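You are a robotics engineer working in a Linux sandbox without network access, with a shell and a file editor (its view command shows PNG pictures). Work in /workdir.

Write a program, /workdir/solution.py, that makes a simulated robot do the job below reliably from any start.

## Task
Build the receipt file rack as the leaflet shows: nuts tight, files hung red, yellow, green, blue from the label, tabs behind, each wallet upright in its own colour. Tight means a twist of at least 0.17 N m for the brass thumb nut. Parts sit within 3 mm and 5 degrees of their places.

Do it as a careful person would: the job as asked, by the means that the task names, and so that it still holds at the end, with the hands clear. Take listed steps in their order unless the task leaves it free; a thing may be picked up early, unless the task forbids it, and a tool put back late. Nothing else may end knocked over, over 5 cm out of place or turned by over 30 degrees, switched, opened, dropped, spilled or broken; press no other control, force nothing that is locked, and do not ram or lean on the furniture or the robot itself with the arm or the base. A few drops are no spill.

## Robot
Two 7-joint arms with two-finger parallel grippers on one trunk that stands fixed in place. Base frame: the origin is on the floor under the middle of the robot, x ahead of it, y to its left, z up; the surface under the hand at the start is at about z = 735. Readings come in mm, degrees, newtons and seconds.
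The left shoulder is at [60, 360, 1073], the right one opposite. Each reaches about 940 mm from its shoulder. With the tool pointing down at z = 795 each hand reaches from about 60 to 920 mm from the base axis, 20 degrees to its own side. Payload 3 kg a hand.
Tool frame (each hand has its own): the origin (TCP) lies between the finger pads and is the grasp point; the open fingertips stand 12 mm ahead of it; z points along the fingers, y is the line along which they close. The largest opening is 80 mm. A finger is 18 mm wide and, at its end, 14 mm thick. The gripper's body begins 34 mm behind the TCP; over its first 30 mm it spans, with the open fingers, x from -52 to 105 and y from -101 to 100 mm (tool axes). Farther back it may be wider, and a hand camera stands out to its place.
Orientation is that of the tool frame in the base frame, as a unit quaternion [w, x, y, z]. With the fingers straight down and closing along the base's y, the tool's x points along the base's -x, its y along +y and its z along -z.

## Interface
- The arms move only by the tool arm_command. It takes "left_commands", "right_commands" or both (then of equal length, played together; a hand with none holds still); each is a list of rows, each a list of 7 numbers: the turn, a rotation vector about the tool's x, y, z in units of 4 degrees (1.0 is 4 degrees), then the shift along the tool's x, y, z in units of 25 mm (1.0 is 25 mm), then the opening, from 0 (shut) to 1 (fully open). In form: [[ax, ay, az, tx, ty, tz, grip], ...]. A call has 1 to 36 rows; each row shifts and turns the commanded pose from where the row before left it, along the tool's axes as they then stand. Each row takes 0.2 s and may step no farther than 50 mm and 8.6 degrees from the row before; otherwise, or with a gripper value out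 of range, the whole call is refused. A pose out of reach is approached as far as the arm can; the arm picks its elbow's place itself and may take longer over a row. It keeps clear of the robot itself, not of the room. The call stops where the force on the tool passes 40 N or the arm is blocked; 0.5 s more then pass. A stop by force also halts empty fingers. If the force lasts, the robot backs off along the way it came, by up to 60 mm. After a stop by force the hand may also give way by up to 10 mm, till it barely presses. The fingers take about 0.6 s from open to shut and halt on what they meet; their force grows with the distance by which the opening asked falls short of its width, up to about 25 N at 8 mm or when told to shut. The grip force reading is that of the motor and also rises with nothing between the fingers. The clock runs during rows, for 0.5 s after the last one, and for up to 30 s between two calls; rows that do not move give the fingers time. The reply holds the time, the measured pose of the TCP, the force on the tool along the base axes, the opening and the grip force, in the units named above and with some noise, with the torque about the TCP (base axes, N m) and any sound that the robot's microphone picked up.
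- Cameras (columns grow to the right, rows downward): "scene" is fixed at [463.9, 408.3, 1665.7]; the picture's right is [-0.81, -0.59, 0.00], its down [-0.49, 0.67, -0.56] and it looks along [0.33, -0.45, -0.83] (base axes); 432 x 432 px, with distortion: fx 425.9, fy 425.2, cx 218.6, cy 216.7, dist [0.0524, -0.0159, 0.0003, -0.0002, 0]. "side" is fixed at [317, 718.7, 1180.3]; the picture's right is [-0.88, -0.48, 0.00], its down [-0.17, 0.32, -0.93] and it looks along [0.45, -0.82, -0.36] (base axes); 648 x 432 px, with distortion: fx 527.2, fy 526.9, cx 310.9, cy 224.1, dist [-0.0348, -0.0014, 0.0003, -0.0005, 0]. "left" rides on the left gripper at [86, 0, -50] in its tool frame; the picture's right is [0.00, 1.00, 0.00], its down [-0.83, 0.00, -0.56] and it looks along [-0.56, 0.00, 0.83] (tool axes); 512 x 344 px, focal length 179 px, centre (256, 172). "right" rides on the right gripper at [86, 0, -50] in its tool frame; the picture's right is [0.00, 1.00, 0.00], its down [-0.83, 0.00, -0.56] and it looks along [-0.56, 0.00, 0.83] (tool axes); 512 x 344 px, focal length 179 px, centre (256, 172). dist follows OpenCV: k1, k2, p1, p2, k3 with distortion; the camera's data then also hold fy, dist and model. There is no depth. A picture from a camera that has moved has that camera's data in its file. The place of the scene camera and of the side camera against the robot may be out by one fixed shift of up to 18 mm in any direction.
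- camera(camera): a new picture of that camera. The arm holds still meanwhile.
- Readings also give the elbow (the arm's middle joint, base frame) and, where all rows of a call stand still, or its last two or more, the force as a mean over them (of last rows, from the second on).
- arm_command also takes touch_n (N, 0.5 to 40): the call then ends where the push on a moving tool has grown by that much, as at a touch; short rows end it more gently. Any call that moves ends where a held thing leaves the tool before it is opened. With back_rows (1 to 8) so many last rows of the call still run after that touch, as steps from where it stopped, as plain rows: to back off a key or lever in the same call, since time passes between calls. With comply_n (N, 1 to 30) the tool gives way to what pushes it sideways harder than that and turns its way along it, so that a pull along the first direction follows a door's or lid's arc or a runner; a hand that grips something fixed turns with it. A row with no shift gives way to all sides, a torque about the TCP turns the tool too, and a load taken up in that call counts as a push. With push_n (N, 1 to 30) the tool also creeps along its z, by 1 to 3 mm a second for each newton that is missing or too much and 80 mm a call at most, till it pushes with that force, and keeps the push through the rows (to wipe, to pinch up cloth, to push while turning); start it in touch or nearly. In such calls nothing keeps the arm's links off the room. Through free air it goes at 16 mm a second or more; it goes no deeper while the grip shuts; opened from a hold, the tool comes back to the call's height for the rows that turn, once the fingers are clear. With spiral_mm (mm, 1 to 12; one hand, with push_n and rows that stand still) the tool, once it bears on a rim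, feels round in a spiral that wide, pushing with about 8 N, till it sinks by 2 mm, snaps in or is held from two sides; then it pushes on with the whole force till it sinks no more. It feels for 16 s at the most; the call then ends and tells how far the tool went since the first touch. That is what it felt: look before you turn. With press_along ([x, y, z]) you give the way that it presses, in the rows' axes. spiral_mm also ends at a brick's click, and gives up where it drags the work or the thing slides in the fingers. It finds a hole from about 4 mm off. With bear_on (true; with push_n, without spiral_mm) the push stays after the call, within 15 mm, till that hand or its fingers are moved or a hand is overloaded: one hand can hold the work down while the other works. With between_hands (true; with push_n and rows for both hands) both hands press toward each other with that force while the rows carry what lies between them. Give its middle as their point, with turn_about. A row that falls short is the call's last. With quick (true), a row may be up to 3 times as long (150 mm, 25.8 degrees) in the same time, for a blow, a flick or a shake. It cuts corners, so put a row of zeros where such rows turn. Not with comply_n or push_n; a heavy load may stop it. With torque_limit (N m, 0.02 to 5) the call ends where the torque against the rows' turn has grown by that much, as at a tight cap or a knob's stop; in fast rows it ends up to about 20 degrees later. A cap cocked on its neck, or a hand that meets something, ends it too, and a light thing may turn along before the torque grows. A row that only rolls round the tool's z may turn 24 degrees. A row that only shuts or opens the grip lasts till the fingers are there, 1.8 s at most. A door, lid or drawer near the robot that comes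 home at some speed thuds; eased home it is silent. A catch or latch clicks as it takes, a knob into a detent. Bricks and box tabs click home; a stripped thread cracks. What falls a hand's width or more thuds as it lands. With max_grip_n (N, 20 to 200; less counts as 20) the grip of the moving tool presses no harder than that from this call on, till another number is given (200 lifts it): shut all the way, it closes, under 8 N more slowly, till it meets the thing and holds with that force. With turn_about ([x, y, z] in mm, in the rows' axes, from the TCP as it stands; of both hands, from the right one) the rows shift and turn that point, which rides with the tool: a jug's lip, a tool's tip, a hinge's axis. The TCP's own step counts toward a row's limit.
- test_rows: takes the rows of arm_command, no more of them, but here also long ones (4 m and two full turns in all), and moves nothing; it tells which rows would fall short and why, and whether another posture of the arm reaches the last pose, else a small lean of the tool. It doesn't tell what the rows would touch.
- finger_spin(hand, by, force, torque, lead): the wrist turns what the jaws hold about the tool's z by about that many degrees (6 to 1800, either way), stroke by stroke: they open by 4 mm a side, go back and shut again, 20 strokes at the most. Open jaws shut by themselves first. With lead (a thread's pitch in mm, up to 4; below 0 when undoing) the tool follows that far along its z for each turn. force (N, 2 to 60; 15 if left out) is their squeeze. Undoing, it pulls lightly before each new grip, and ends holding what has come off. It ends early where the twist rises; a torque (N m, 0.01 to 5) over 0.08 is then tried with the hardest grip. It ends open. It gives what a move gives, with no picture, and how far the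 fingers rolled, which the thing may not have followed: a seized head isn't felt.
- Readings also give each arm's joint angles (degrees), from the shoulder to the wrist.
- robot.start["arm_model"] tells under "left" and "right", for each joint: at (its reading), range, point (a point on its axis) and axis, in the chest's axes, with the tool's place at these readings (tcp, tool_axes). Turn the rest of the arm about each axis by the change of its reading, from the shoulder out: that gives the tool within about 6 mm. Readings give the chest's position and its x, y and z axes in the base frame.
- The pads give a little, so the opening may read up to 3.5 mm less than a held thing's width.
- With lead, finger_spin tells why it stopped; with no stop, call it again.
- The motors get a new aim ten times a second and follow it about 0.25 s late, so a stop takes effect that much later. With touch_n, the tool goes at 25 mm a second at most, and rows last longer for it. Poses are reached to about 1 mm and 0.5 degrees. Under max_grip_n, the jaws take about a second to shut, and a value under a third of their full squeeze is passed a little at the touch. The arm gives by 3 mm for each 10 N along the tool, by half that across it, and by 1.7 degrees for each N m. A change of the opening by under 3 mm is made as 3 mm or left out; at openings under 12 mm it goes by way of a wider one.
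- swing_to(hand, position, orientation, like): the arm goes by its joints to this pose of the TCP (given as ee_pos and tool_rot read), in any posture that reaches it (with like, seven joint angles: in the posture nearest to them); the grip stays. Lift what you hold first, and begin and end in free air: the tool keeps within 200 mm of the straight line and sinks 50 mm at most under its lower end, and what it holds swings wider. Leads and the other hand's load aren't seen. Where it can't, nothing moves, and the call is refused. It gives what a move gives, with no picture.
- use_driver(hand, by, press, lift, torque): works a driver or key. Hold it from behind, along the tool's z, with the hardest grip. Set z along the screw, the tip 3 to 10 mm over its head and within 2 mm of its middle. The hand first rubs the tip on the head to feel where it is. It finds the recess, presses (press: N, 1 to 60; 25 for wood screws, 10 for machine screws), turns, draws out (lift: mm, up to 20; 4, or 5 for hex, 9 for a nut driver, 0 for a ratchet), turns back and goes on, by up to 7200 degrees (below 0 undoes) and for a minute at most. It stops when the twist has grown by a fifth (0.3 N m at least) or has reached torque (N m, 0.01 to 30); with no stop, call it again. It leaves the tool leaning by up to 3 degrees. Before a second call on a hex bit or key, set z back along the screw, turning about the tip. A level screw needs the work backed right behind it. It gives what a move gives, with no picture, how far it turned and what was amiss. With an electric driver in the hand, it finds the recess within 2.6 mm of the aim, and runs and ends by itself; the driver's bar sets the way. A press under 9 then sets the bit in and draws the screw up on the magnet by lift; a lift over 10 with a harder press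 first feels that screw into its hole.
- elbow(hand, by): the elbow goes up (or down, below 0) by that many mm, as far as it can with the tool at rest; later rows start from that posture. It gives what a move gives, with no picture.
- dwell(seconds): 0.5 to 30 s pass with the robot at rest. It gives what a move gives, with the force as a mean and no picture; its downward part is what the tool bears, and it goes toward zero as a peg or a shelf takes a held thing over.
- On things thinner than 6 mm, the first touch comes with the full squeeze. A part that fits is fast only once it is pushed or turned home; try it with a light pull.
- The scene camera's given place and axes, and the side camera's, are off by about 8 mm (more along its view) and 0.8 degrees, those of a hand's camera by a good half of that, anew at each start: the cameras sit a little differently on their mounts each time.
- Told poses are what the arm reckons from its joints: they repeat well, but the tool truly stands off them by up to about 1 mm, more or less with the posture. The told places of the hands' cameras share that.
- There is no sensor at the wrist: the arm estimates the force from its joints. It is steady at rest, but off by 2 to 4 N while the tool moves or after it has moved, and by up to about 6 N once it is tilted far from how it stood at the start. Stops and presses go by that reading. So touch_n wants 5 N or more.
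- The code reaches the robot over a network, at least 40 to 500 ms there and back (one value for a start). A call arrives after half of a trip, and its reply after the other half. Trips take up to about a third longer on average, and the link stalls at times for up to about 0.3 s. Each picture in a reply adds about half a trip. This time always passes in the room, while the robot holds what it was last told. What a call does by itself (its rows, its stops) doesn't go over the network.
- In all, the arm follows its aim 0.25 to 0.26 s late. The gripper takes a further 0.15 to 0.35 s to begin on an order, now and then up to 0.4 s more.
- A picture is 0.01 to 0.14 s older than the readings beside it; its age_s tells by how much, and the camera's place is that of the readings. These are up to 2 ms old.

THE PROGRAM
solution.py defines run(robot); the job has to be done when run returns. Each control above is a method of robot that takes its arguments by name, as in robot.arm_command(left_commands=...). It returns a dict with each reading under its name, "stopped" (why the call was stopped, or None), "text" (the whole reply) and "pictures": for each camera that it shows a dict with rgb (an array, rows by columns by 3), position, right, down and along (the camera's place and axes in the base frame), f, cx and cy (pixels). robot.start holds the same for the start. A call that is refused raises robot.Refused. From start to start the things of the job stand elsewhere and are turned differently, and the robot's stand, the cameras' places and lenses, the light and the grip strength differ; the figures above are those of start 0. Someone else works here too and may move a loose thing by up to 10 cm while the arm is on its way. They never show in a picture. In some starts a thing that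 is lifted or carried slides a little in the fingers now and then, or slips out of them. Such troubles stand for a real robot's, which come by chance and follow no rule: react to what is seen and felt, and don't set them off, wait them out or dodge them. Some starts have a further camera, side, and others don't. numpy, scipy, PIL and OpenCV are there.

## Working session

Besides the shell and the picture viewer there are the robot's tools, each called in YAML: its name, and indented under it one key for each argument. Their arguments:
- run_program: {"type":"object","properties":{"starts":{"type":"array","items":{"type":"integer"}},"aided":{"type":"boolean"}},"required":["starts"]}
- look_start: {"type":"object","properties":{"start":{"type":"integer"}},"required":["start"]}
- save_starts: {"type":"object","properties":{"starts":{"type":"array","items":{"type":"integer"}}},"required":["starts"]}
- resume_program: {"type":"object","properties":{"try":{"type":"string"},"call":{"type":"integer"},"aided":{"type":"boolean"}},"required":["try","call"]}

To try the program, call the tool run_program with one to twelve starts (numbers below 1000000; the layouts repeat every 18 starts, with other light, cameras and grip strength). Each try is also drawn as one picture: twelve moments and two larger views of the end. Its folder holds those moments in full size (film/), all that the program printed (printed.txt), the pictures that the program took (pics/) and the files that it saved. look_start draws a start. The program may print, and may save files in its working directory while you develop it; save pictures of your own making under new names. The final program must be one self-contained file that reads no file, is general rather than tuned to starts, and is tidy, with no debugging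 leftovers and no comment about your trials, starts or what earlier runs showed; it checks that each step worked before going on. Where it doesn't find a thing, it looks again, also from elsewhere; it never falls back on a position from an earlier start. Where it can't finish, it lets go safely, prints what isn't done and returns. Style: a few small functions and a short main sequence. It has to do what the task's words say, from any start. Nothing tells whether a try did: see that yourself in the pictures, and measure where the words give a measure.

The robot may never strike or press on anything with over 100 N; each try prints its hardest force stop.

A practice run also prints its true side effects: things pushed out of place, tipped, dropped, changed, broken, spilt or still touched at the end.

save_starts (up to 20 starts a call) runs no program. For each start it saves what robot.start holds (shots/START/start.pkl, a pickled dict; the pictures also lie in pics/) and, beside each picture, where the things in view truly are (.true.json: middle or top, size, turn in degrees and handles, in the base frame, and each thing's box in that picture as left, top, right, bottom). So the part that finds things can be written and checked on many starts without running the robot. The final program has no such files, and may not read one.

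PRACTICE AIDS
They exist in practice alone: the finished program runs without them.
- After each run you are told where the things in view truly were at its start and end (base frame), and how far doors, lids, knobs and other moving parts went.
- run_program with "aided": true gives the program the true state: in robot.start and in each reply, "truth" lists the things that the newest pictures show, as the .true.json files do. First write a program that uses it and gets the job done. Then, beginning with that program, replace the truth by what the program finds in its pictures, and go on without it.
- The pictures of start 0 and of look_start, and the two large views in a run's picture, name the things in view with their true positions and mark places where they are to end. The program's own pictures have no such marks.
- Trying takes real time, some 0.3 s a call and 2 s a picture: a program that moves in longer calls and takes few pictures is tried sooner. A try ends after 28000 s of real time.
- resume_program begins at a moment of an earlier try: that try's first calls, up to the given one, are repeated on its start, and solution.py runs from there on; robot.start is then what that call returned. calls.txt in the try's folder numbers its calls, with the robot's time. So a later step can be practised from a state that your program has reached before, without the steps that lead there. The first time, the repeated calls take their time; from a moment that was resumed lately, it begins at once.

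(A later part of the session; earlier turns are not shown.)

```bash
cd /workdir; mkdir -p dev; cat > dev/base0.py <<'E'
import numpy as np, cv2, pickle, os
from scipy.spatial.transform import Rotation as Rot

def down(yaw=0., pitch=0., roll=0.):
    """tool down; yaw about base z; pitch>0 tips the fingers forward (away from the camera side)"""
    return (Rot.from_euler('z',yaw,degrees=True)*Rot.from_euler('y',-pitch,degrees=True)*Rot.from_euler('x',roll,degrees=True)).as_matrix()@np.diag([-1.,1,-1])

class Arm:
    def __init__(s,robot,hand):
        s.r=robot; s.h=hand; s.read(robot.start); s.grip=min(1,s.width/80)
    def read(s,rep):
        s.rep=rep
        s.p=np.array(rep[s.h+'_ee_pos'],float); q=rep[s.h+'_tool_rot']
        s.R=Rot.from_quat([q[1],q[2],q[3],q[0]]).as_matrix()
        s.width=rep[s.h+'_gripper_width']; s.f=np.array(rep[s.h+'_wrist_force']); s.tq=np.array(rep[s.h+'_ft_torque'])
        return rep
    def rows(s,p,R,p0=None,R0=None,step=35.,turn=7.,grip=None):
        p0=s.p if p0 is None else p0; R0=s.R if R0 is None else R0
        rv=Rot.from_matrix(R0.T@R).as_rotvec(); d=np.array(p,float)-p0
        n=int(max(1,np.ceil(np.linalg.norm(d)/step),np.ceil(np.degrees(np.linalg.norm(rv))/turn)))
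        out=[]
        for i in range(n):
            Ri=R0@Rot.from_rotvec(rv*i/n).as_matrix()
            out.append([*map(float,np.degrees(rv)/n/4),*map(float,Ri.T@d/n/25),float(s.grip if grip is None else grip)])
        return out
    def send(s,rows,**k):
        for i in range(0,len(rows),36):
            rep=s.read(s.r.arm_command(**{s.h+'_commands':rows[i:i+36]},**k))
        return rep
    def go(s,p,R=None,step=35.,**k):
        R=s.R if R is None else R
        rep=s.send(s.rows(p,R,step=step),**k)
        print(s.h,'go',np.round(p,1),'->',s.p,'err',np.round(s.p-p,1),'rot',np.round(Rot.from_matrix(s.R@R.T).as_rotvec(degrees=True),2),rep['stopped'],'f',s.f,'t',rep['time_s'],list(rep['pictures']))
        return rep
    def look(s,name,cam=None):
        cam=cam or s.h
        rep=s.r.camera(camera=cam)
        pic=rep['pictures'][cam]
        pickle.dump(dict(pic=pic,p=s.p,R=s.R),open(name+'.pkl','wb'))
        return pic
E
cat dev/base0.py > solution.py; cat >> solution.py <<'E'
def run(robot):
    print(os.getcwd(), os.listdir('.'), os.path.exists('/workdir/dev'))
    print([k for k in dir(robot) if not k.startswith('_')])
    L=Arm(robot,'left'); A=Arm(robot,'right')
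    rep=L.go([500,300,1050],down()); print(rep['text'])
    A.go([600,-200,1060],down())
    A.go([800,-86,1060],down(0,20)); A.look('a0')
    A.go([860,-86,1000],down(0,20)); A.look('a1')
    A.go([860,-20,980],down(0,30)); A.look('a2')
    A.go([860,-150,980],down(0,30)); A.look('a3')
    A.go([780,-86,960],down(0,-20)); A.look('a4')
    A.go([720,-86,860],down(0,0)); A.look('a5')
    A.go([620,-86,830],down(0,0)); A.look('a6')
    A.go([620,-86,1000],down(0,0))
    A.go([700,-300,1000],down(0,0)); A.look('a7')
    L.go([700,220,980],down(0,0)); L.look('a8')
    L.go([620,200,830],down(0,0)); L.look('a9')
    print(rep.keys())
E
```

```text
(no output)
```

run_program:
  starts: [0]

```text
start 0: the program ran to its end; ended at 28 s after 23 calls; force stops 0; side effects: none; picture: runs/002_start0/film.png
truly, at the start (base frame, mm): granite weight middle [614.0, -413.0, 759.0], turned -114.0 degrees; square post middle [720.0, -268.0, 826.0], turned -90.0 degrees; square post middle [775.0, -268.0, 826.0], turned -90.0 degrees; square post middle [830.0, -268.0, 826.0], turned -90.0 degrees; square post middle [885.0, -268.0, 826.0], turned -90.0 degrees; file rail middle [610.0, -86.0, 755.0], turned -90.0 degrees; file rail middle [657.0, -86.0, 755.0], turned -90.0 degrees; red receipt file middle [795.0, 187.0, 817.0], turned 0.0 degrees; red paper wallet middle [810.0, -383.0, 812.0], turned 0.0 degrees; yellow receipt file middle [795.0, 319.0, 817.0], turned 0.0 degrees; yellow paper wallet middle [810.0, -487.0, 812.0], turned 0.0 degrees; green receipt file middle [795.0, 121.0, 817.0], turned 0.0 degrees; green paper wallet middle [810.0, -331.0, 812.0], turned 0.0 degrees; blue receipt file middle [795.0, 253.0, 817.0], turned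 0.0 degrees; blue paper wallet middle [810.0, -435.0, 812.0], turned 0.0 degrees; brass thumb nut middle [630.0, 279.0, 751.0], turned -90.0 degrees
truly, at the end (base frame, mm): granite weight middle [614.0, -413.0, 759.0], turned -114.0 degrees; square post middle [720.0, -268.0, 826.0], turned -90.0 degrees; square post middle [775.0, -268.0, 826.0], turned -90.0 degrees; square post middle [830.0, -268.0, 826.0], turned -90.0 degrees; square post middle [885.0, -268.0, 826.0], turned -90.0 degrees; file rail middle [610.0, -86.0, 755.0], turned -90.0 degrees; file rail middle [657.0, -86.0, 755.0], turned -90.0 degrees; red receipt file middle [795.0, 187.0, 817.0], turned 0.0 degrees; red paper wallet middle [810.0, -383.0, 812.0], turned 0.0 degrees; yellow receipt file middle [795.0, 319.0, 817.0], turned 0.0 degrees; yellow paper wallet middle [810.0, -487.0, 812.0], turned 0.0 degrees; green receipt file middle [795.0, 121.0, 817.0], turned 0.0 degrees; green paper wallet middle [810.0, -331.0, 812.0], turned 0.0 degrees; blue receipt file middle [795.0, 253.0, 817.0], turned 0.0 degrees; blue paper wallet middle [810.0, -435.0, 812.0], turned 0.0 degrees; brass thumb nut middle [630.0, 279.0, 751.0], turned -90.0 degrees
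7, -16.7, -10.6, 139.7, -3.5, 56.8, 10.3]
left_elbow: [52.9, 379.0, 1398.9]
right_ee_pos: [570.8, -363.7, 995.9]
right_tool_rot: [0.0, 0.0, 1.0, 0.0]
right_wrist_force: [0.0, 0.4, 0.4]
right_ft_torque: [-0.04, -0.09, 0.03]
right_gripper_width: 80.1
right_grasp_force: 0.0
right_joint angles: [-0.1, -0.9, -0.3, 131.5, 0.0, 49.4, -0.4]
right_elbow: [137.9, -360.9, 1390.1]
left joints allow a turn about the tool's z of: [260.0, -110.0]
chest position: [-0.1, -0.1, 1073.0]
chest axes: [[1.0, 0.0, 0.0001], [0.0, 1.0, 0.0002], [-0.0001, -0.0002, 1.0]]
right go [ 600 -200 1060] -> [ 600.4 -199.7 1060. ] err [0.4 0.3 0. ] rot [-0.11  0.    0.  ] None f [ 1.6 -0.8 -0.5] t 4.2 []
right go [ 800  -86 1060] -> [ 799.6  -85.8 1060.7] err [-0.4  0.2  0.7] rot [0.3  0.3  0.29] None f [-1.5  1.   0.5] t 6.5 []
right go [ 860  -86 1000] -> [860.3 -87.  999.5] err [ 0.3 -1.  -0.5] rot [-0.07 -0.15 -0.25] None f [ 0.5  0.4 -0.1] t 8.3 []
right go [860 -20 980] -> [860.6 -20.5 981.5] err [ 0.6 -0.5  1.5] rot [-0.25 -0.27  0.05] None f [-1.1  2.5  0.7] t 9.9 []
right go [ 860 -150  980] -> [ 858.8 -148.7  978.6] err [-1.2  1.3 -1.4] rot [0.27 0.09 0.31] None f [-2.3  2.3 -0.5] t 11.9 []
right go [780 -86 960] -> [ 807.  -106.9  966.2] err [ 27.  -20.9   6.2] rot [ -0.04 -16.91  -0.23] None f [ 0.4 -1.1  0.2] t 14.2 []
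right go [720 -86 860] -> [719.4 -87.3 860.3] err [-0.6 -1.3  0.3] rot [ 0.23  0.23 -0.23] None f [ 0.5 -0.4 -0.3] t 16.4 []
right go [620 -86 830] -> [620.4 -85.8 829.8] err [ 0.4  0.2 -0.2] rot [-0.23 -0.23  0.23] None f [0.  2.1 0.2] t 18.3 []
right go [ 620  -86 1000] -> [ 620.   -85.7 1000.2] err [0.  0.3 0.2] rot [ 0.    0.11 -0.11] None f [-0.3  0.6 -0.7] t 20.5 []
right go [ 700 -300 1000] -> [ 700.1 -299.9  999.9] err [ 0.1  0.1 -0.1] rot [0.11 0.23 0.  ] None f [-0.3  0.9  0. ] t 22.6 []
left go [700 220 980] -> [700.8 220.7 980.2] err [0.8 0.7 0.2] rot [0.   0.11 0.  ] None f [ 0.3 -0.3  0.6] t 25.2 []
left go [620 200 830] -> [620.3 200.4 828.7] err [ 0.3  0.4 -1.3] rot [ 0.23 -0.34  0.11] None f [-0.9  0.9  0.2] t 27.4 []
dict_keys(['stopped', 'text', 'time_s', 'left_ee_pos', 'left_tool_rot', 'left_wrist_force', 'left_ft_torque', 'left_gripper_width', 'left_grasp_force', 'left_joint angles', 'left_elbow', 'right_ee_pos', 'right_tool_rot', 'right_wrist_force', 'right_ft_torque', 'right_gripper_width', 'right_grasp_force', 'right_joint angles', 'right_elbow', "left joints allow a turn about the tool's z of", 'chest position', 'chest axes', 'pictures'])
```

```bash
cd /workdir; ls . runs/002_start0 runs/002_start0/pics; head -8 runs/002_start0/printed.txt; head -8 runs/002_start0/calls.txt
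```

```text
.:
dev
pics
runs
shots
solution.py
start0
tools_truth.py
v

runs/002_start0:
a0.pkl
a1.pkl
a2.pkl
a3.pkl
a4.pkl
a5.pkl
a6.pkl
a7.pkl
a8.pkl
a9.pkl
calls.txt
film
film.png
pics
printed.txt
solution.py

runs/002_start0/pics:
000_left.json
000_left.png
000_right.json
000_right.png
000_scene.json
000_scene.png
000_side.json
000_side.png
005_right.json
005_right.png
007_right.json
007_right.png
009_right.json
009_right.png
012_right.json
012_right.png
014_right.json
014_right.png
016_right.json
016_right.png
019_right.json
019_right.png
022_right.json
022_right.png
025_left.json
025_left.png
027_left.json
027_left.png
/workdir/runs/002_start0 ['.link', 'solution.py', 'printed.txt', 'pics'] True
['Refused', 'start']
left go [ 500  300 1050] -> [ 500.1  300.3 1050.8] err [0.1 0.3 0.8] rot [-0.11  0.11 -0.11] None f [ 0.3  0.2 -1.4] t 2.2 []
time_s: 2.2
left_ee_pos: [500.1, 300.3, 1050.8]
left_tool_rot: [-0.001, 0.001, 1.0, -0.001]
left_wrist_force: [0.3, 0.2, -1.4]
left_ft_torque: [0.0, 0.02, 0.0]
1 2.2 s arm_command
2 4.2 s arm_command
3 6.5 s arm_command
4 6.7 s camera
5 8.3 s arm_command
6 8.6 s camera
7 9.9 s arm_command
8 10.2 s camera
```

```bash
cd /workdir; cat > dev/show.py <<'E'
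import sys,pickle,cv2,numpy as np
def load(f):
    if f.endswith('.pkl'): return pickle.load(open(f,'rb'))['pic']['rgb'][...,::-1]
    return cv2.imread(f)
def sheet(files,out,scale=2,cols=2,rot=True,crop=None):
    ims=[]
    for f in files:
        im=load(f) if isinstance(f,str) else f
        if crop: im=im[crop[1]:crop[3],crop[0]:crop[2]]
        if rot: im=im[::-1,::-1]
        ims.append(cv2.resize(np.ascontiguousarray(im),None,fx=scale,fy=scale,interpolation=cv2.INTER_CUBIC))
    h=max(i.shape[0] for i in ims); w=max(i.shape[1] for i in ims)
    W=np.zeros((h*((len(ims)+cols-1)//cols),w*min(cols,len(ims)),3),np.uint8)
    for i,im in enumerate(ims): W[h*(i//cols):h*(i//cols)+im.shape[0],w*(i%cols):w*(i%cols)+im.shape[1]]=im
    cv2.imwrite(out,W)
E
python3 -c "
import sys;sys.path.insert(0,'dev')
from show import *
d='runs/002_start0/'
sheet([d+f'a{i}.pkl' for i in (0,1,2,3)],'v/a.png',1.8)
sheet([d+f'a{i}.pkl' for i in (4,5,6,7,8,9)],'v/b.png',1.6)
"
```

```text
(no output)
```

View /workdir/v/a.png

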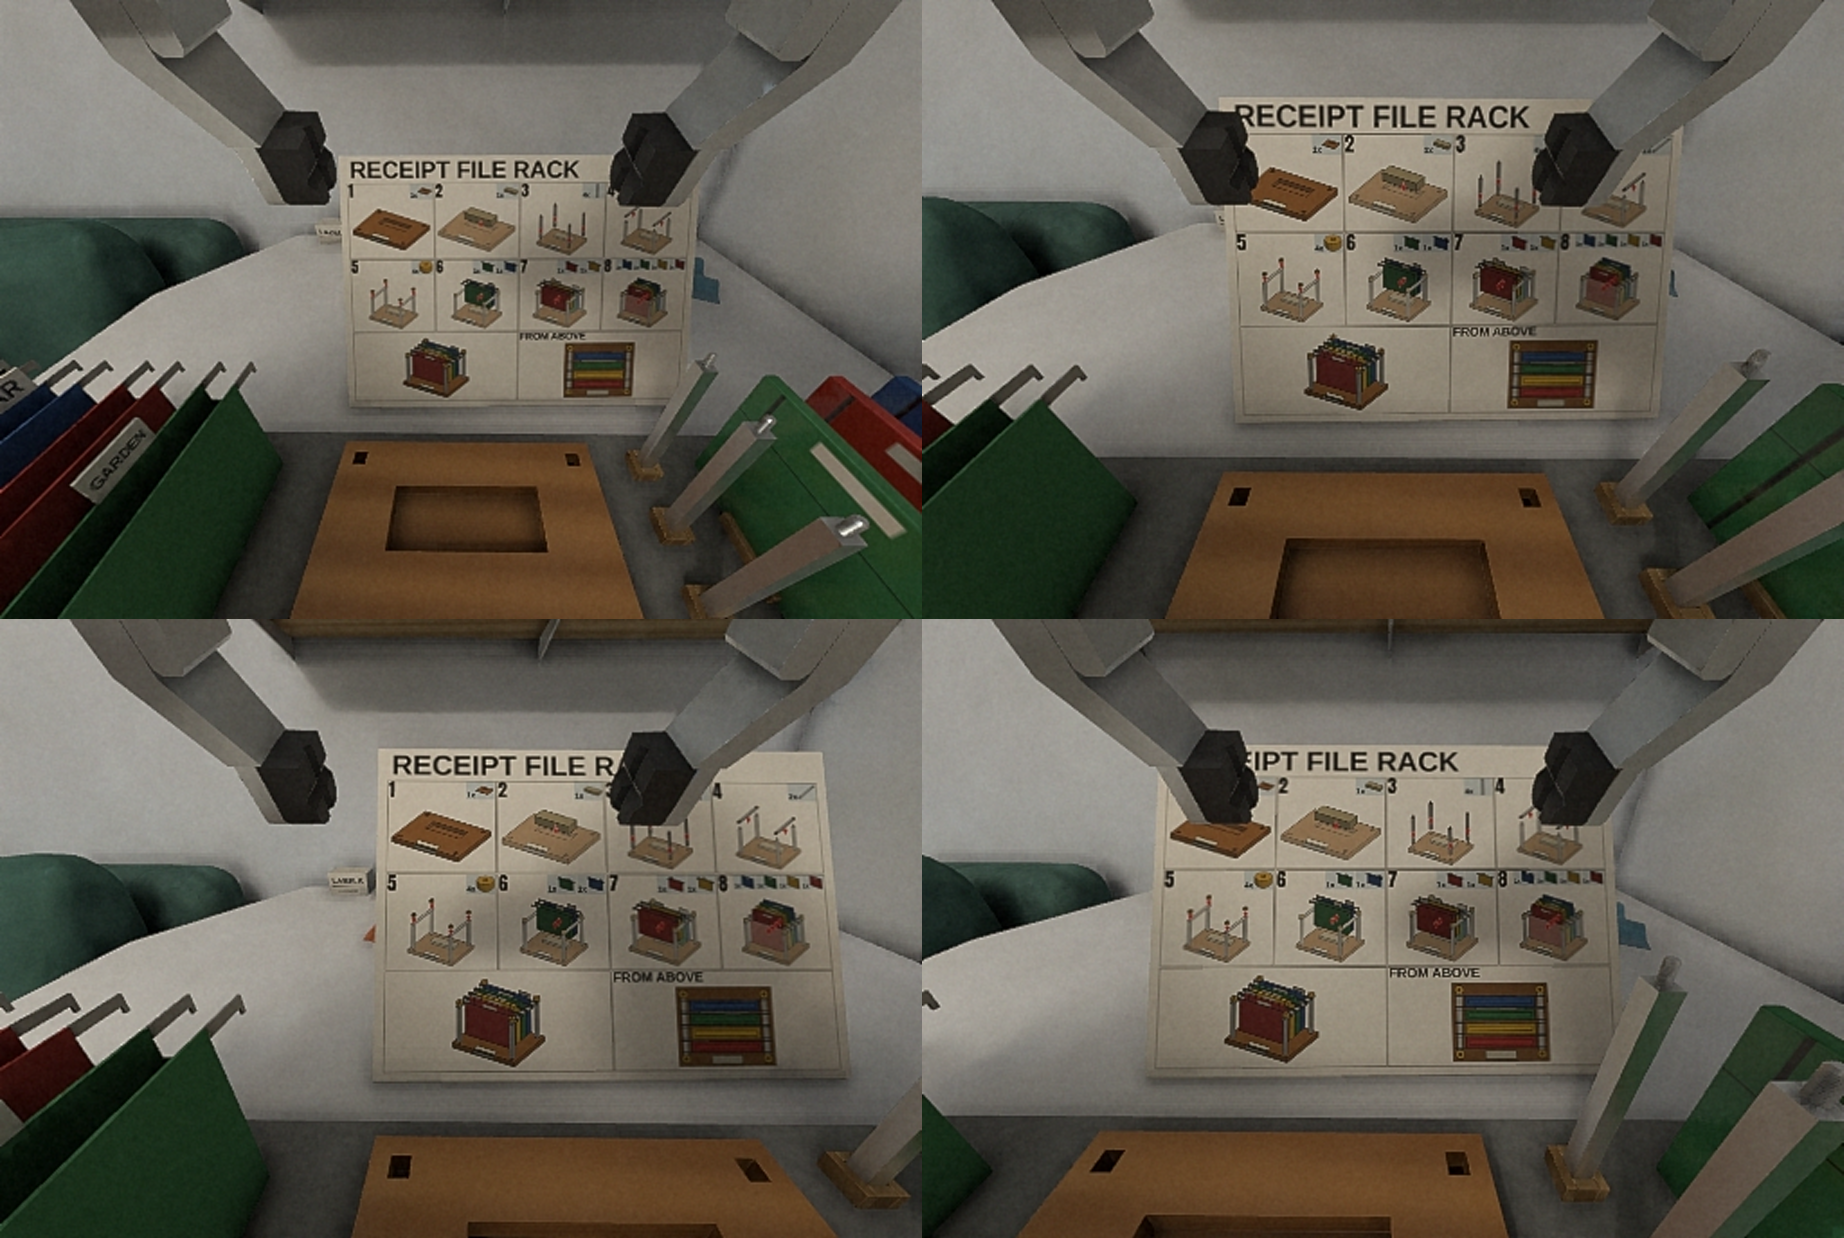

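View /workdir/v/b.png

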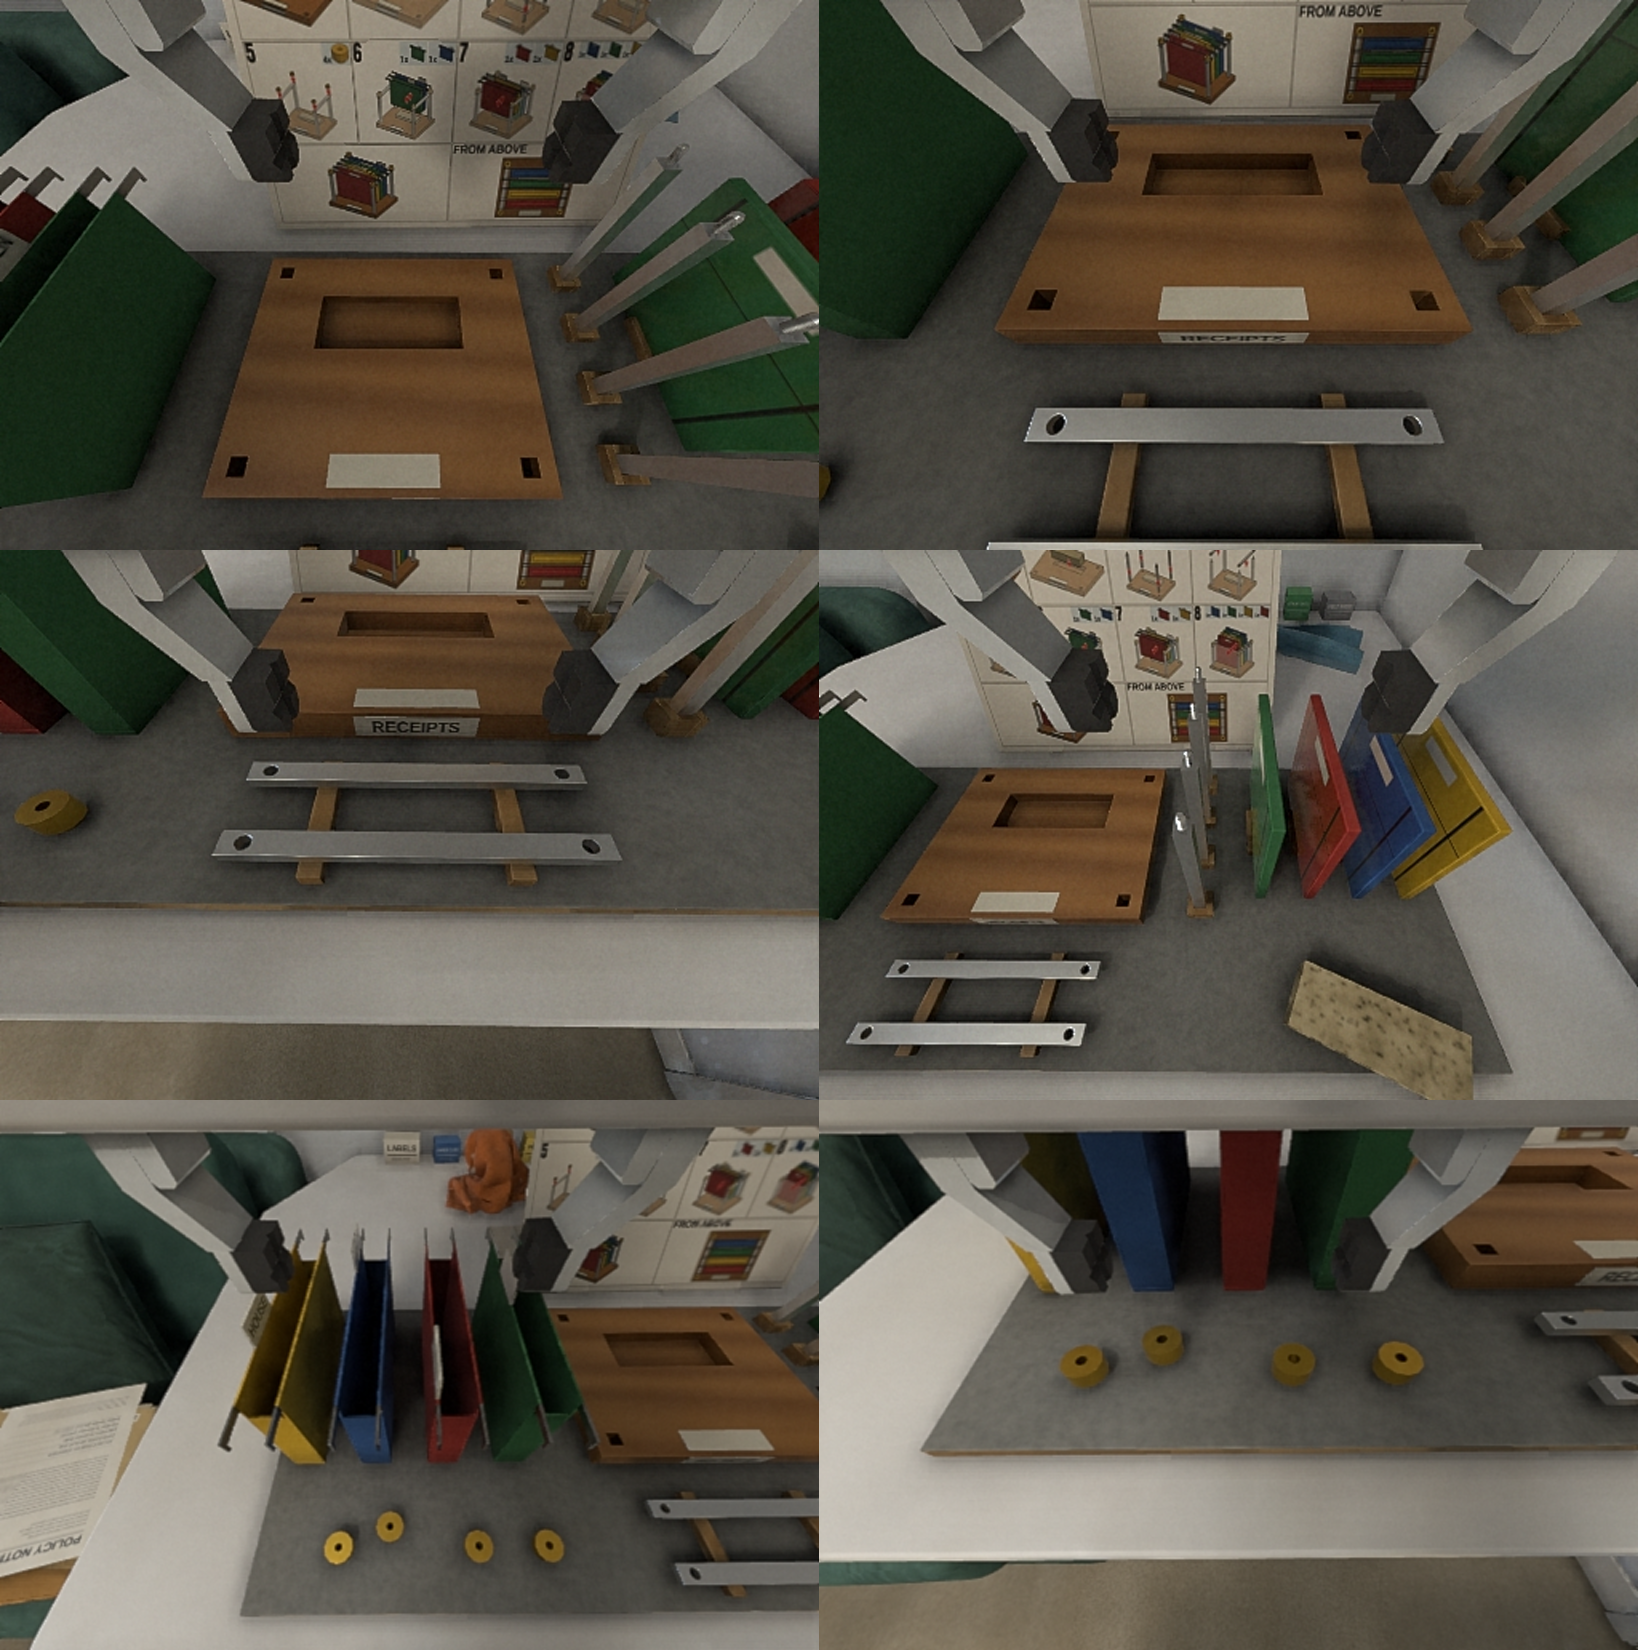

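```bash
cd /workdir; cat dev/base0.py > solution.py; cat >> solution.py <<'E'
def run(robot):
    L=Arm(robot,'left'); A=Arm(robot,'right')
    rep=L.go([500,350,1050],down())
    A.go([700,-200,1080],down())
    A.go([900,-86,1080],down(0,25))
    A.go([980,-170,1010],down(0,25)); A.look('a0')
    A.go([980,-20,1010],down(0,25)); A.look('a1')
    A.go([950,-20,930],down(0,25)); A.look('a2')
    A.go([950,-170,940],down(0,25)); A.look('a3')
    A.go([920,-140,860],down(0,25)); A.look('a4')
    A.go([920,-30,860],down(0,25)); A.look('a5')
    A.go([800,-86,1060],down(0,0))
E
```

```text
(no output)
```

run_program:
  starts: [0]

```text
start 0: the program ran to its end; ended at 19 s after 16 calls; force stops 0; side effects: none; picture: runs/003_start0/film.png
truly, at the start (base frame, mm): granite weight middle [614.0, -413.0, 759.0], turned -114.0 degrees; square post middle [720.0, -268.0, 826.0], turned -90.0 degrees; square post middle [775.0, -268.0, 826.0], turned -90.0 degrees; square post middle [830.0, -268.0, 826.0], turned -90.0 degrees; square post middle [885.0, -268.0, 826.0], turned -90.0 degrees; file rail middle [610.0, -86.0, 755.0], turned -90.0 degrees; file rail middle [657.0, -86.0, 755.0], turned -90.0 degrees; red receipt file middle [795.0, 187.0, 817.0], turned 0.0 degrees; red paper wallet middle [810.0, -383.0, 812.0], turned 0.0 degrees; yellow receipt file middle [795.0, 319.0, 817.0], turned 0.0 degrees; yellow paper wallet middle [810.0, -487.0, 812.0], turned 0.0 degrees; green receipt file middle [795.0, 121.0, 817.0], turned 0.0 degrees; green paper wallet middle [810.0, -331.0, 812.0], turned 0.0 degrees; blue receipt file middle [795.0, 253.0, 817.0], turned 0.0 degrees; blue paper wallet middle [810.0, -435.0, 812.0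], turned 0.0 degrees; brass thumb nut middle [630.0, 279.0, 751.0], turned -90.0 degrees
truly, at the end (base frame, mm): granite weight middle [614.0, -413.0, 759.0], turned -114.0 degrees; square post middle [720.0, -268.0, 826.0], turned -90.0 degrees; square post middle [775.0, -268.0, 826.0], turned -90.0 degrees; square post middle [830.0, -268.0, 826.0], turned -90.0 degrees; square post middle [885.0, -268.0, 826.0], turned -90.0 degrees; file rail middle [610.0, -86.0, 755.0], turned -90.0 degrees; file rail middle [657.0, -86.0, 755.0], turned -90.0 degrees; red receipt file middle [795.0, 187.0, 817.0], turned 0.0 degrees; red paper wallet middle [810.0, -383.0, 812.0], turned 0.0 degrees; yellow receipt file middle [795.0, 319.0, 817.0], turned 0.0 degrees; yellow paper wallet middle [810.0, -487.0, 812.0], turned 0.0 degrees; green receipt file middle [795.0, 121.0, 817.0], turned 0.0 degrees; green paper wallet middle [810.0, -331.0, 812.0], turned 0.0 degrees; blue receipt file middle [795.0, 253.0, 817.0], turned 0.0 degrees; blue paper wallet middle [810.0, -435.0, 812.0], turned 0.0 degrees; brass thumb nut middle [630.0, 279.0, 751.0], turned -90.0 degrees
left go [ 500  350 1050] -> [ 499.6  350.2 1050.7] err [-0.4  0.2  0.7] rot [-0.11  0.   -0.11] None f [ 0.  -1.2  0.2] t 2.5 []
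right go [ 700 -200 1080] -> [ 699.7 -198.9 1079.2] err [-0.3  1.1 -0.8] rot [-0.11  0.11  0.  ] None f [-0.7 -0.1  0. ] t 4.6 []
right go [ 900  -86 1080] -> [ 875.5 -100.4 1080.7] err [-24.5 -14.4   0.7] rot [0.2  2.85 0.16] None f [-0.8  0.5  0.8] t 7.0 []
right go [ 980 -170 1010] -> [ 876.6 -102.3 1079.3] err [-103.4   67.7   69.3] rot [0.2  2.85 0.16] None f [-0.4  0.4 -0.5] t 8.0 []
right go [ 980  -20 1010] -> [ 876.9 -101.4 1077.7] err [-103.1  -81.4   67.7] rot [0.31 2.74 0.19] None f [-0.5  0.4 -0.1] t 9.5 []
right go [950 -20 930] -> [ 877.8  -99.3 1073.2] err [-72.2 -79.3 143.2] rot [0.31 2.63 0.19] None f [0.2 1.1 0.6] t 10.9 []
right go [ 950 -170  940] -> [ 890.3 -114.6 1045.5] err [-59.7  55.4 105.5] rot [0.22 2.04 0.05] None f [-0.1  1.3  1.6] t 12.6 []
right go [ 920 -140  860] -> [ 914.  -136.4  891.7] err [-6.   3.6 31.7] rot [-0.25  0.29  0.06] None f [-1.1  2.3 -0.4] t 15.1 []
right go [920 -30 860] -> [ 912.7 -132.   890.2] err [  -7.3 -102.    30.2] rot [-0.22  0.18 -0.05] None f [-0.8  1.3 -0.6] t 16.5 []
right go [ 800  -86 1060] -> [ 818.1  -94.4 1032. ] err [ 18.1  -8.4 -28. ] rot [ 0.23 -4.01  0.34] None f [ 0.4 -0.4 -1. ] t 19.2 []
```

```bash
cd /workdir; cat > dev/geo.py <<'E'
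import numpy as np,cv2,pickle
def proj(pic,P):
    d=np.asarray(P,float)-pic['position']
    z=d@pic['along']
    return np.stack([pic['cx']+pic['f']*(d@pic['right'])/z,pic['cy']+pic['f']*(d@pic['down'])/z],-1)
def ortho(pic,z,x0,x1,y0,y1,s=3):
    xs=np.arange(x1,x0,-1/s); ys=np.arange(y1,y0,-1/s)
    X,Y=np.meshgrid(xs,ys,indexing='ij')
    uv=proj(pic,np.stack([X,Y,np.full_like(X,z)],-1)).astype(np.float32)
    return cv2.remap(np.ascontiguousarray(pic['rgb'][...,::-1]),uv[...,0]-.5,uv[...,1]-.5,cv2.INTER_CUBIC)
def grid(im,x1,y1,s,step=20):
    im=im.copy()
    for x in range(int(x1//step*step),int(x1-im.shape[0]/s),-step):
        r=int(round((x1-x)*s)); im[r,::4]=(0,255,255); cv2.putText(im,str(x),(0,r),0,.4,(0,255,255))
    for y in range(int(y1//step*step),int(y1-im.shape[1]/s),-step):
        c=int(round((y1-y)*s)); im[::4,c]=(0,255,255); cv2.putText(im,str(y),(c,10),0,.4,(0,255,255))
    return im
def P(f): return pickle.load(open(f,'rb'))['pic']
E
python3 -c "
import sys;sys.path.insert(0,'dev')
from show import *
from geo import *
d='runs/003_start0/'
sheet([d+f'a{i}.pkl' for i in (4,)],'v/a.png',5,crop=(100,50,400,300))
d='runs/002_start0/'
ims=[grid(ortho(P(d+f'a{i}.pkl'),764,590,930,-230,60),930,60,3) for i in (4,5)]
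sheet(ims,'v/b.png',1,rot=False)
"
```

```text
(no output)
```

View /workdir/v/a.png

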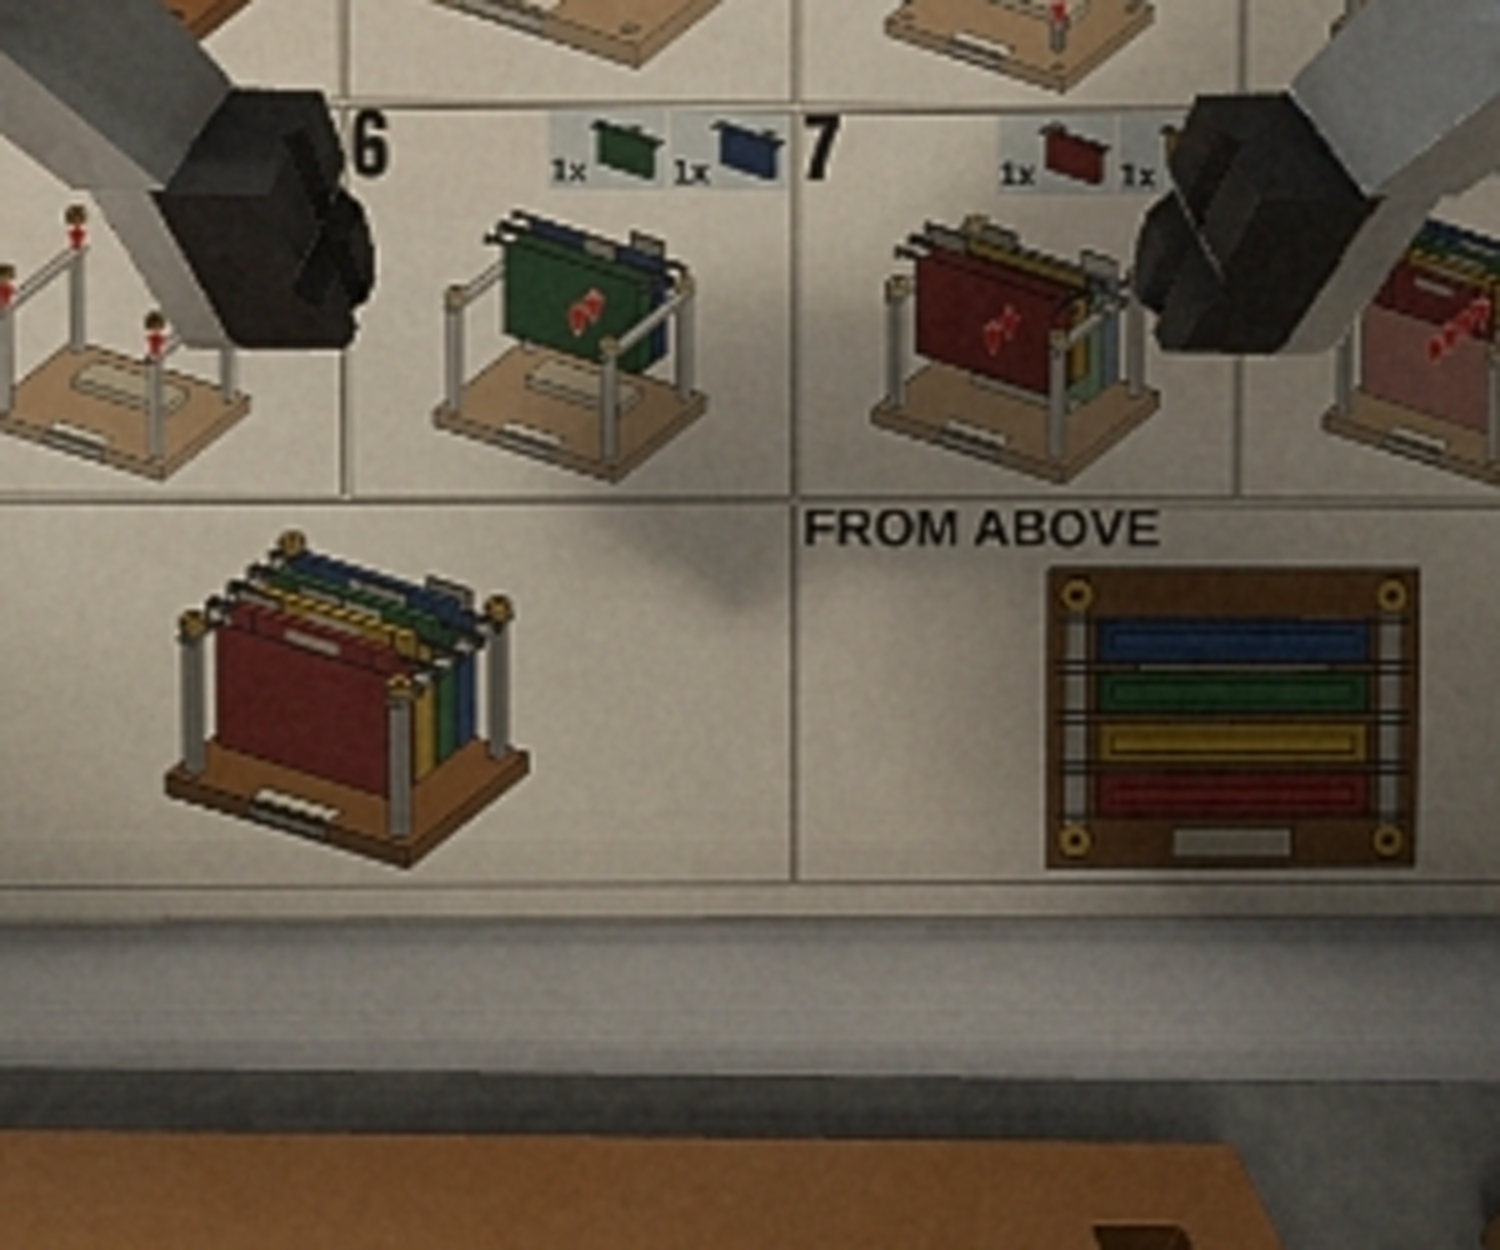

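View /workdir/v/b.png

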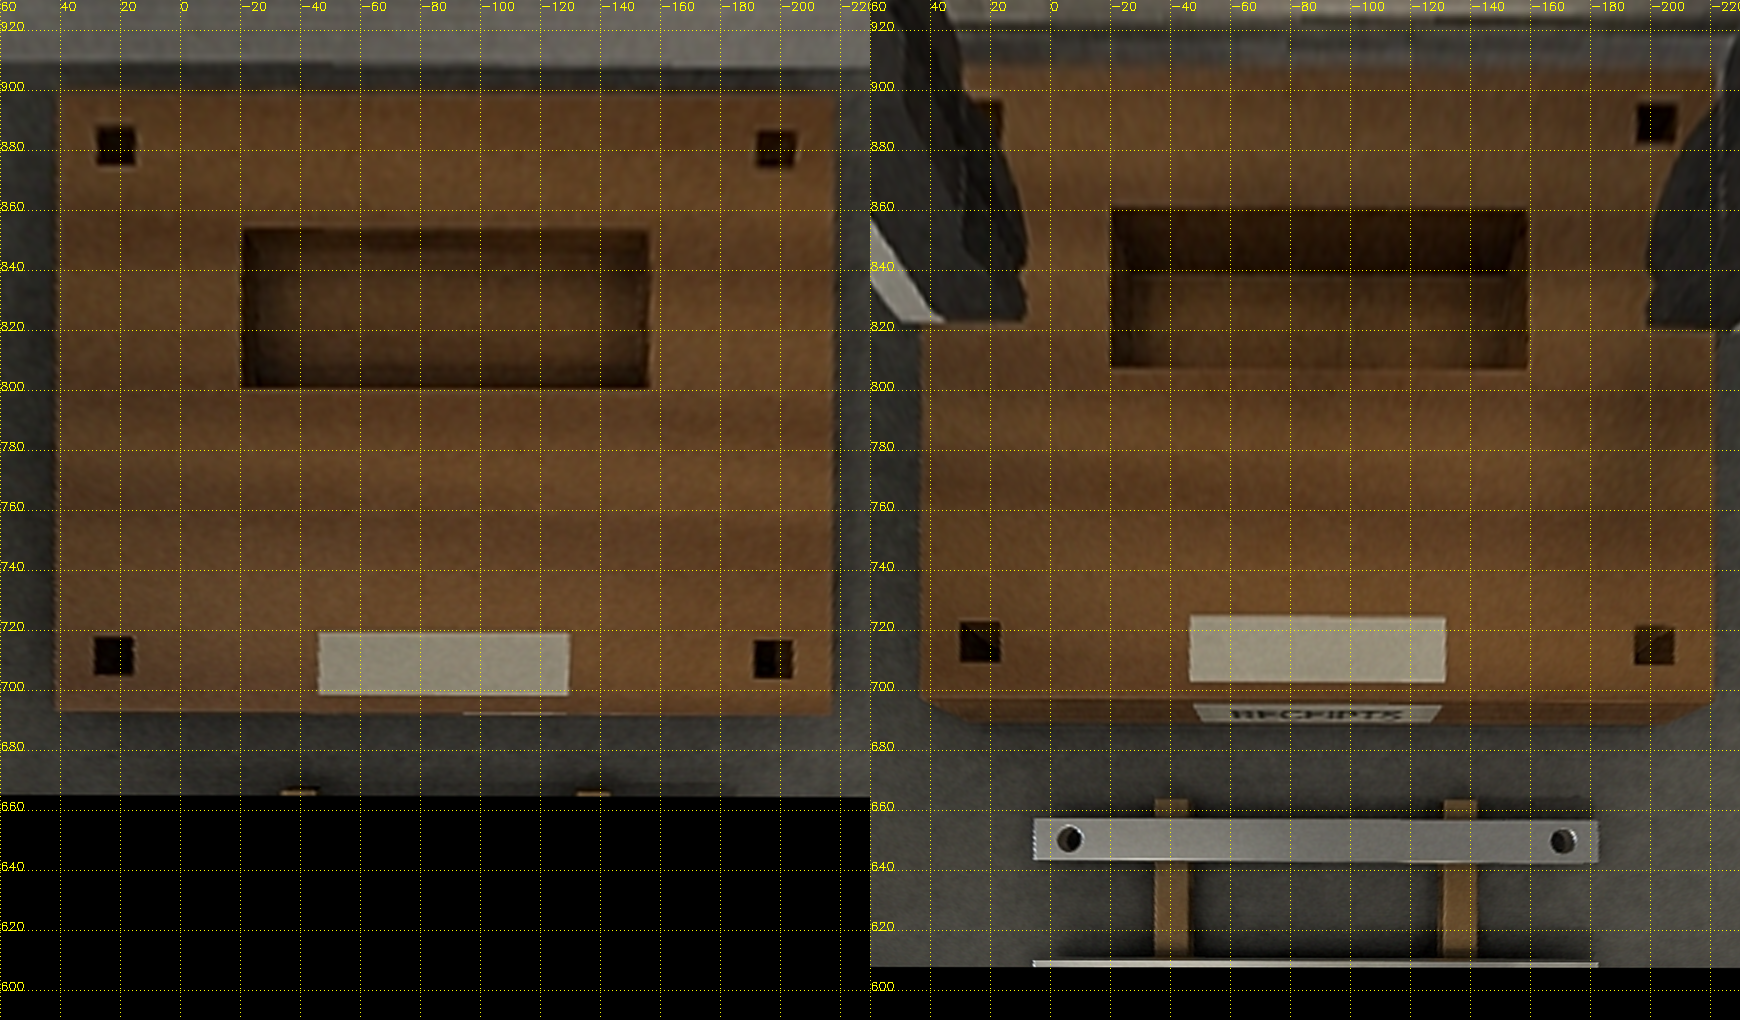

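```bash
cd /workdir; cat dev/base0.py > solution.py; cat >> solution.py <<'E'
def run(robot):
    L=Arm(robot,'left'); A=Arm(robot,'right')
    print([t['name'] for t in robot.start['truth']] if isinstance(robot.start['truth'],list) else robot.start['truth'].keys())
    rep=L.go([500,350,1050],down())
    A.grip=0
    A.go([700,-86,950],down())
    A.go([740,-86,790],down(0,20)); A.look('a0')
    A.go([740,-86,760],down(0,20),touch_n=6)
    A.go([740,-86,800],down(0,20))
    A.go([825,-86,800],down(0,25))
    A.go([825,-86,745],down(0,25),touch_n=6)
    A.go(A.p+[0,0,4],down(0,25))
    A.go(A.p+[-40,0,0],down(0,25),touch_n=25)
    rep=robot.camera(camera='scene'); print(rep['truth'] if 0 else '')
    A.go([825,-86,770],down(0,25))
    A.go([825,-86,830],down(0,25));A.look('a1')
    for i in range(3):
        A.go([700,-86,950],down())
E
```

```text
(no output)
```

run_program:
  starts: [0]
  aided: true

```text
start 0: the program ran to its end; ended at 25 s after 17 calls; force stops 0; side effects: none; picture: runs/004_start0/film.png
truly, at the start (base frame, mm): granite weight middle [614.0, -413.0, 759.0], turned -114.0 degrees; square post middle [720.0, -268.0, 826.0], turned -90.0 degrees; square post middle [775.0, -268.0, 826.0], turned -90.0 degrees; square post middle [830.0, -268.0, 826.0], turned -90.0 degrees; square post middle [885.0, -268.0, 826.0], turned -90.0 degrees; file rail middle [610.0, -86.0, 755.0], turned -90.0 degrees; file rail middle [657.0, -86.0, 755.0], turned -90.0 degrees; red receipt file middle [795.0, 187.0, 817.0], turned 0.0 degrees; red paper wallet middle [810.0, -383.0, 812.0], turned 0.0 degrees; yellow receipt file middle [795.0, 319.0, 817.0], turned 0.0 degrees; yellow paper wallet middle [810.0, -487.0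, 812.0], turned 0.0 degrees; green receipt file middle [795.0, 121.0, 817.0], turned 0.0 degrees; green paper wallet middle [810.0, -331.0, 812.0], turned 0.0 degrees; blue receipt file middle [795.0, 253.0, 817.0], turned 0.0 degrees; blue paper wallet middle [810.0, -435.0, 812.0], turned 0.0 degrees; brass thumb nut middle [630.0, 279.0, 751.0], turned -90.0 degrees
truly, at the end (base frame, mm): granite weight middle [614.0, -413.0, 759.0], turned -114.0 degrees; square post middle [720.0, -268.0, 826.0], turned -90.0 degrees; square post middle [775.0, -268.0, 826.0], turned -90.0 degrees; square post middle [830.0, -268.0, 826.0], turned -90.0 degrees; square post middle [885.0, -268.0, 826.0], turned -90.0 degrees; file rail middle [610.0, -86.0, 755.0], turned -90.0 degrees; file rail middle [657.0, -86.0, 755.0], turned -90.0 degrees; red receipt file middle [795.0, 187.0, 817.0], turned 0.0 degrees; red paper wallet middle [810.0, -383.0, 812.0], turned 0.0 degrees; yellow receipt file middle [795.0, 319.0, 817.0], turned 0.0 degrees; yellow paper wallet middle [810.0, -487.0, 812.0], turned 0.0 degrees; green receipt file middle [795.0, 121.0, 817.0], turned 0.0 degrees; green paper wallet middle [810.0, -331.0, 812.0], turned 0.0 degrees; blue receipt file middle [795.0, 253.0, 817.0], turned 0.0 degrees; blue paper wallet middle [810.0, -435.0, 812.0], turned 0.0 degrees; brass thumb nut middle [630.0, 279.0, 751.0], turned -90.0 degrees
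['granite weight', 'square post', 'square post', 'square post', 'square post', 'file rail', 'file rail', 'red receipt file', 'red paper wallet', 'yellow receipt file', 'yellow paper wallet', 'green receipt file', 'green paper wallet', 'blue receipt file', 'blue paper wallet', 'brass thumb nut']
left go [ 500  350 1050] -> [ 499.8  350.  1050.2] err [-0.2  0.   0.2] rot [-0.11  0.11 -0.11] None f [ 0.  -1.6 -0.1] t 2.5 []
right go [700 -86 950] -> [699.7 -86.7 950.3] err [-0.3 -0.7  0.3] rot [-0.23  0.34 -0.23] None f [0.1 0.2 0. ] t 5.0 []
right go [740 -86 790] -> [741.1 -84.3 790.4] err [1.1 1.7 0.4] rot [ 0.17 -0.15  0.38] None f [-0.8 -0.1  0.6] t 6.9 []
right go [740 -86 760] -> [741.  -84.4 780.8] err [ 1.   1.6 20.8] rot [ 0.17 -0.28  0.38] stopped in row 1 (right hand): the force on the tool changed by as much as was asked; the commanded pose now lies on the row's line, as far along as the tool got f [-0.1  0.9  1.5] t 8.9 []
right go [740 -86 800] -> [739.2 -87.4 799.8] err [-0.8 -1.4 -0.2] rot [-0.09 -0.04 -0.13] None f [0.  2.4 0.1] t 9.9 []
right go [825 -86 800] -> [825.  -86.1 799.5] err [ 0.  -0.1 -0.5] rot [ 0.02 -0.07 -0.11] None f [-1.9  1.6  0.5] t 11.6 []
right go [825 -86 745] -> [825.2 -85.3 765.3] err [ 0.2  0.7 20.3] rot [ 0.02 -0.07 -0.11] stopped in row 2 (right hand): the force on the tool changed by as much as was asked; the commanded pose now lies on the row's line, as far along as the tool got f [0.  0.6 2.9] t 14.2 []
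right go [825.2 -85.3 769.3] -> [825.5 -85.3 769.5] err [0.3 0.  0.2] rot [ 0.02 -0.07 -0.11] None f [-0.6  1.5  0.6] t 15.1 []
right go [785.5 -85.3 769.5] -> [786.4 -85.4 770.9] err [ 0.9 -0.1  1.4] rot [ 0.02 -0.29 -0.11] None f [2.6 1.  4.1] t 17.5 []

right go [825 -86 770] -> [823.  -86.4 768.1] err [-2.  -0.4 -1.9] rot [0.12 0.87 0.5 ] None f [-3.8  1.  -0.2] t 19.1 []
right go [825 -86 830] -> [825.7 -85.9 830. ] err [0.7 0.1 0. ] rot [ 0.02 -0.18 -0.11] None f [-0.6  1.7  0.4] t 20.4 []
right go [700 -86 950] -> [699.6 -84.7 949.2] err [-0.4  1.3 -0.8] rot [ 0.11 -0.46 -0.11] None f [ 0.3  0.9 -1. ] t 22.5 []
right go [700 -86 950] -> [700.2 -86.7 950.6] err [ 0.2 -0.7  0.6] rot [-0.34  0.11  0.  ] None f [0.4 0.6 0.1] t 23.5 []
right go [700 -86 950] -> [700.7 -86.6 949.3] err [ 0.7 -0.6 -0.7] rot [0.11 0.34 0.  ] None f [-0.5 -0.2  0.5] t 24.4 []
```

```bash
cd /workdir; ls runs/004_start0/film | head -3;  python3 -c "
import sys;sys.path.insert(0,'dev')
from show import *
from geo import *
d='runs/004_start0/'
ims=[grid(ortho(P(d+f'a{i}.pkl'),768,700,930,-230,60),930,60,3) for i in (0,1)]
sheet(ims,'v/b.png',1,rot=False)
"
```

```text
00_0s.png
01_5s.png
02_5s.png
```

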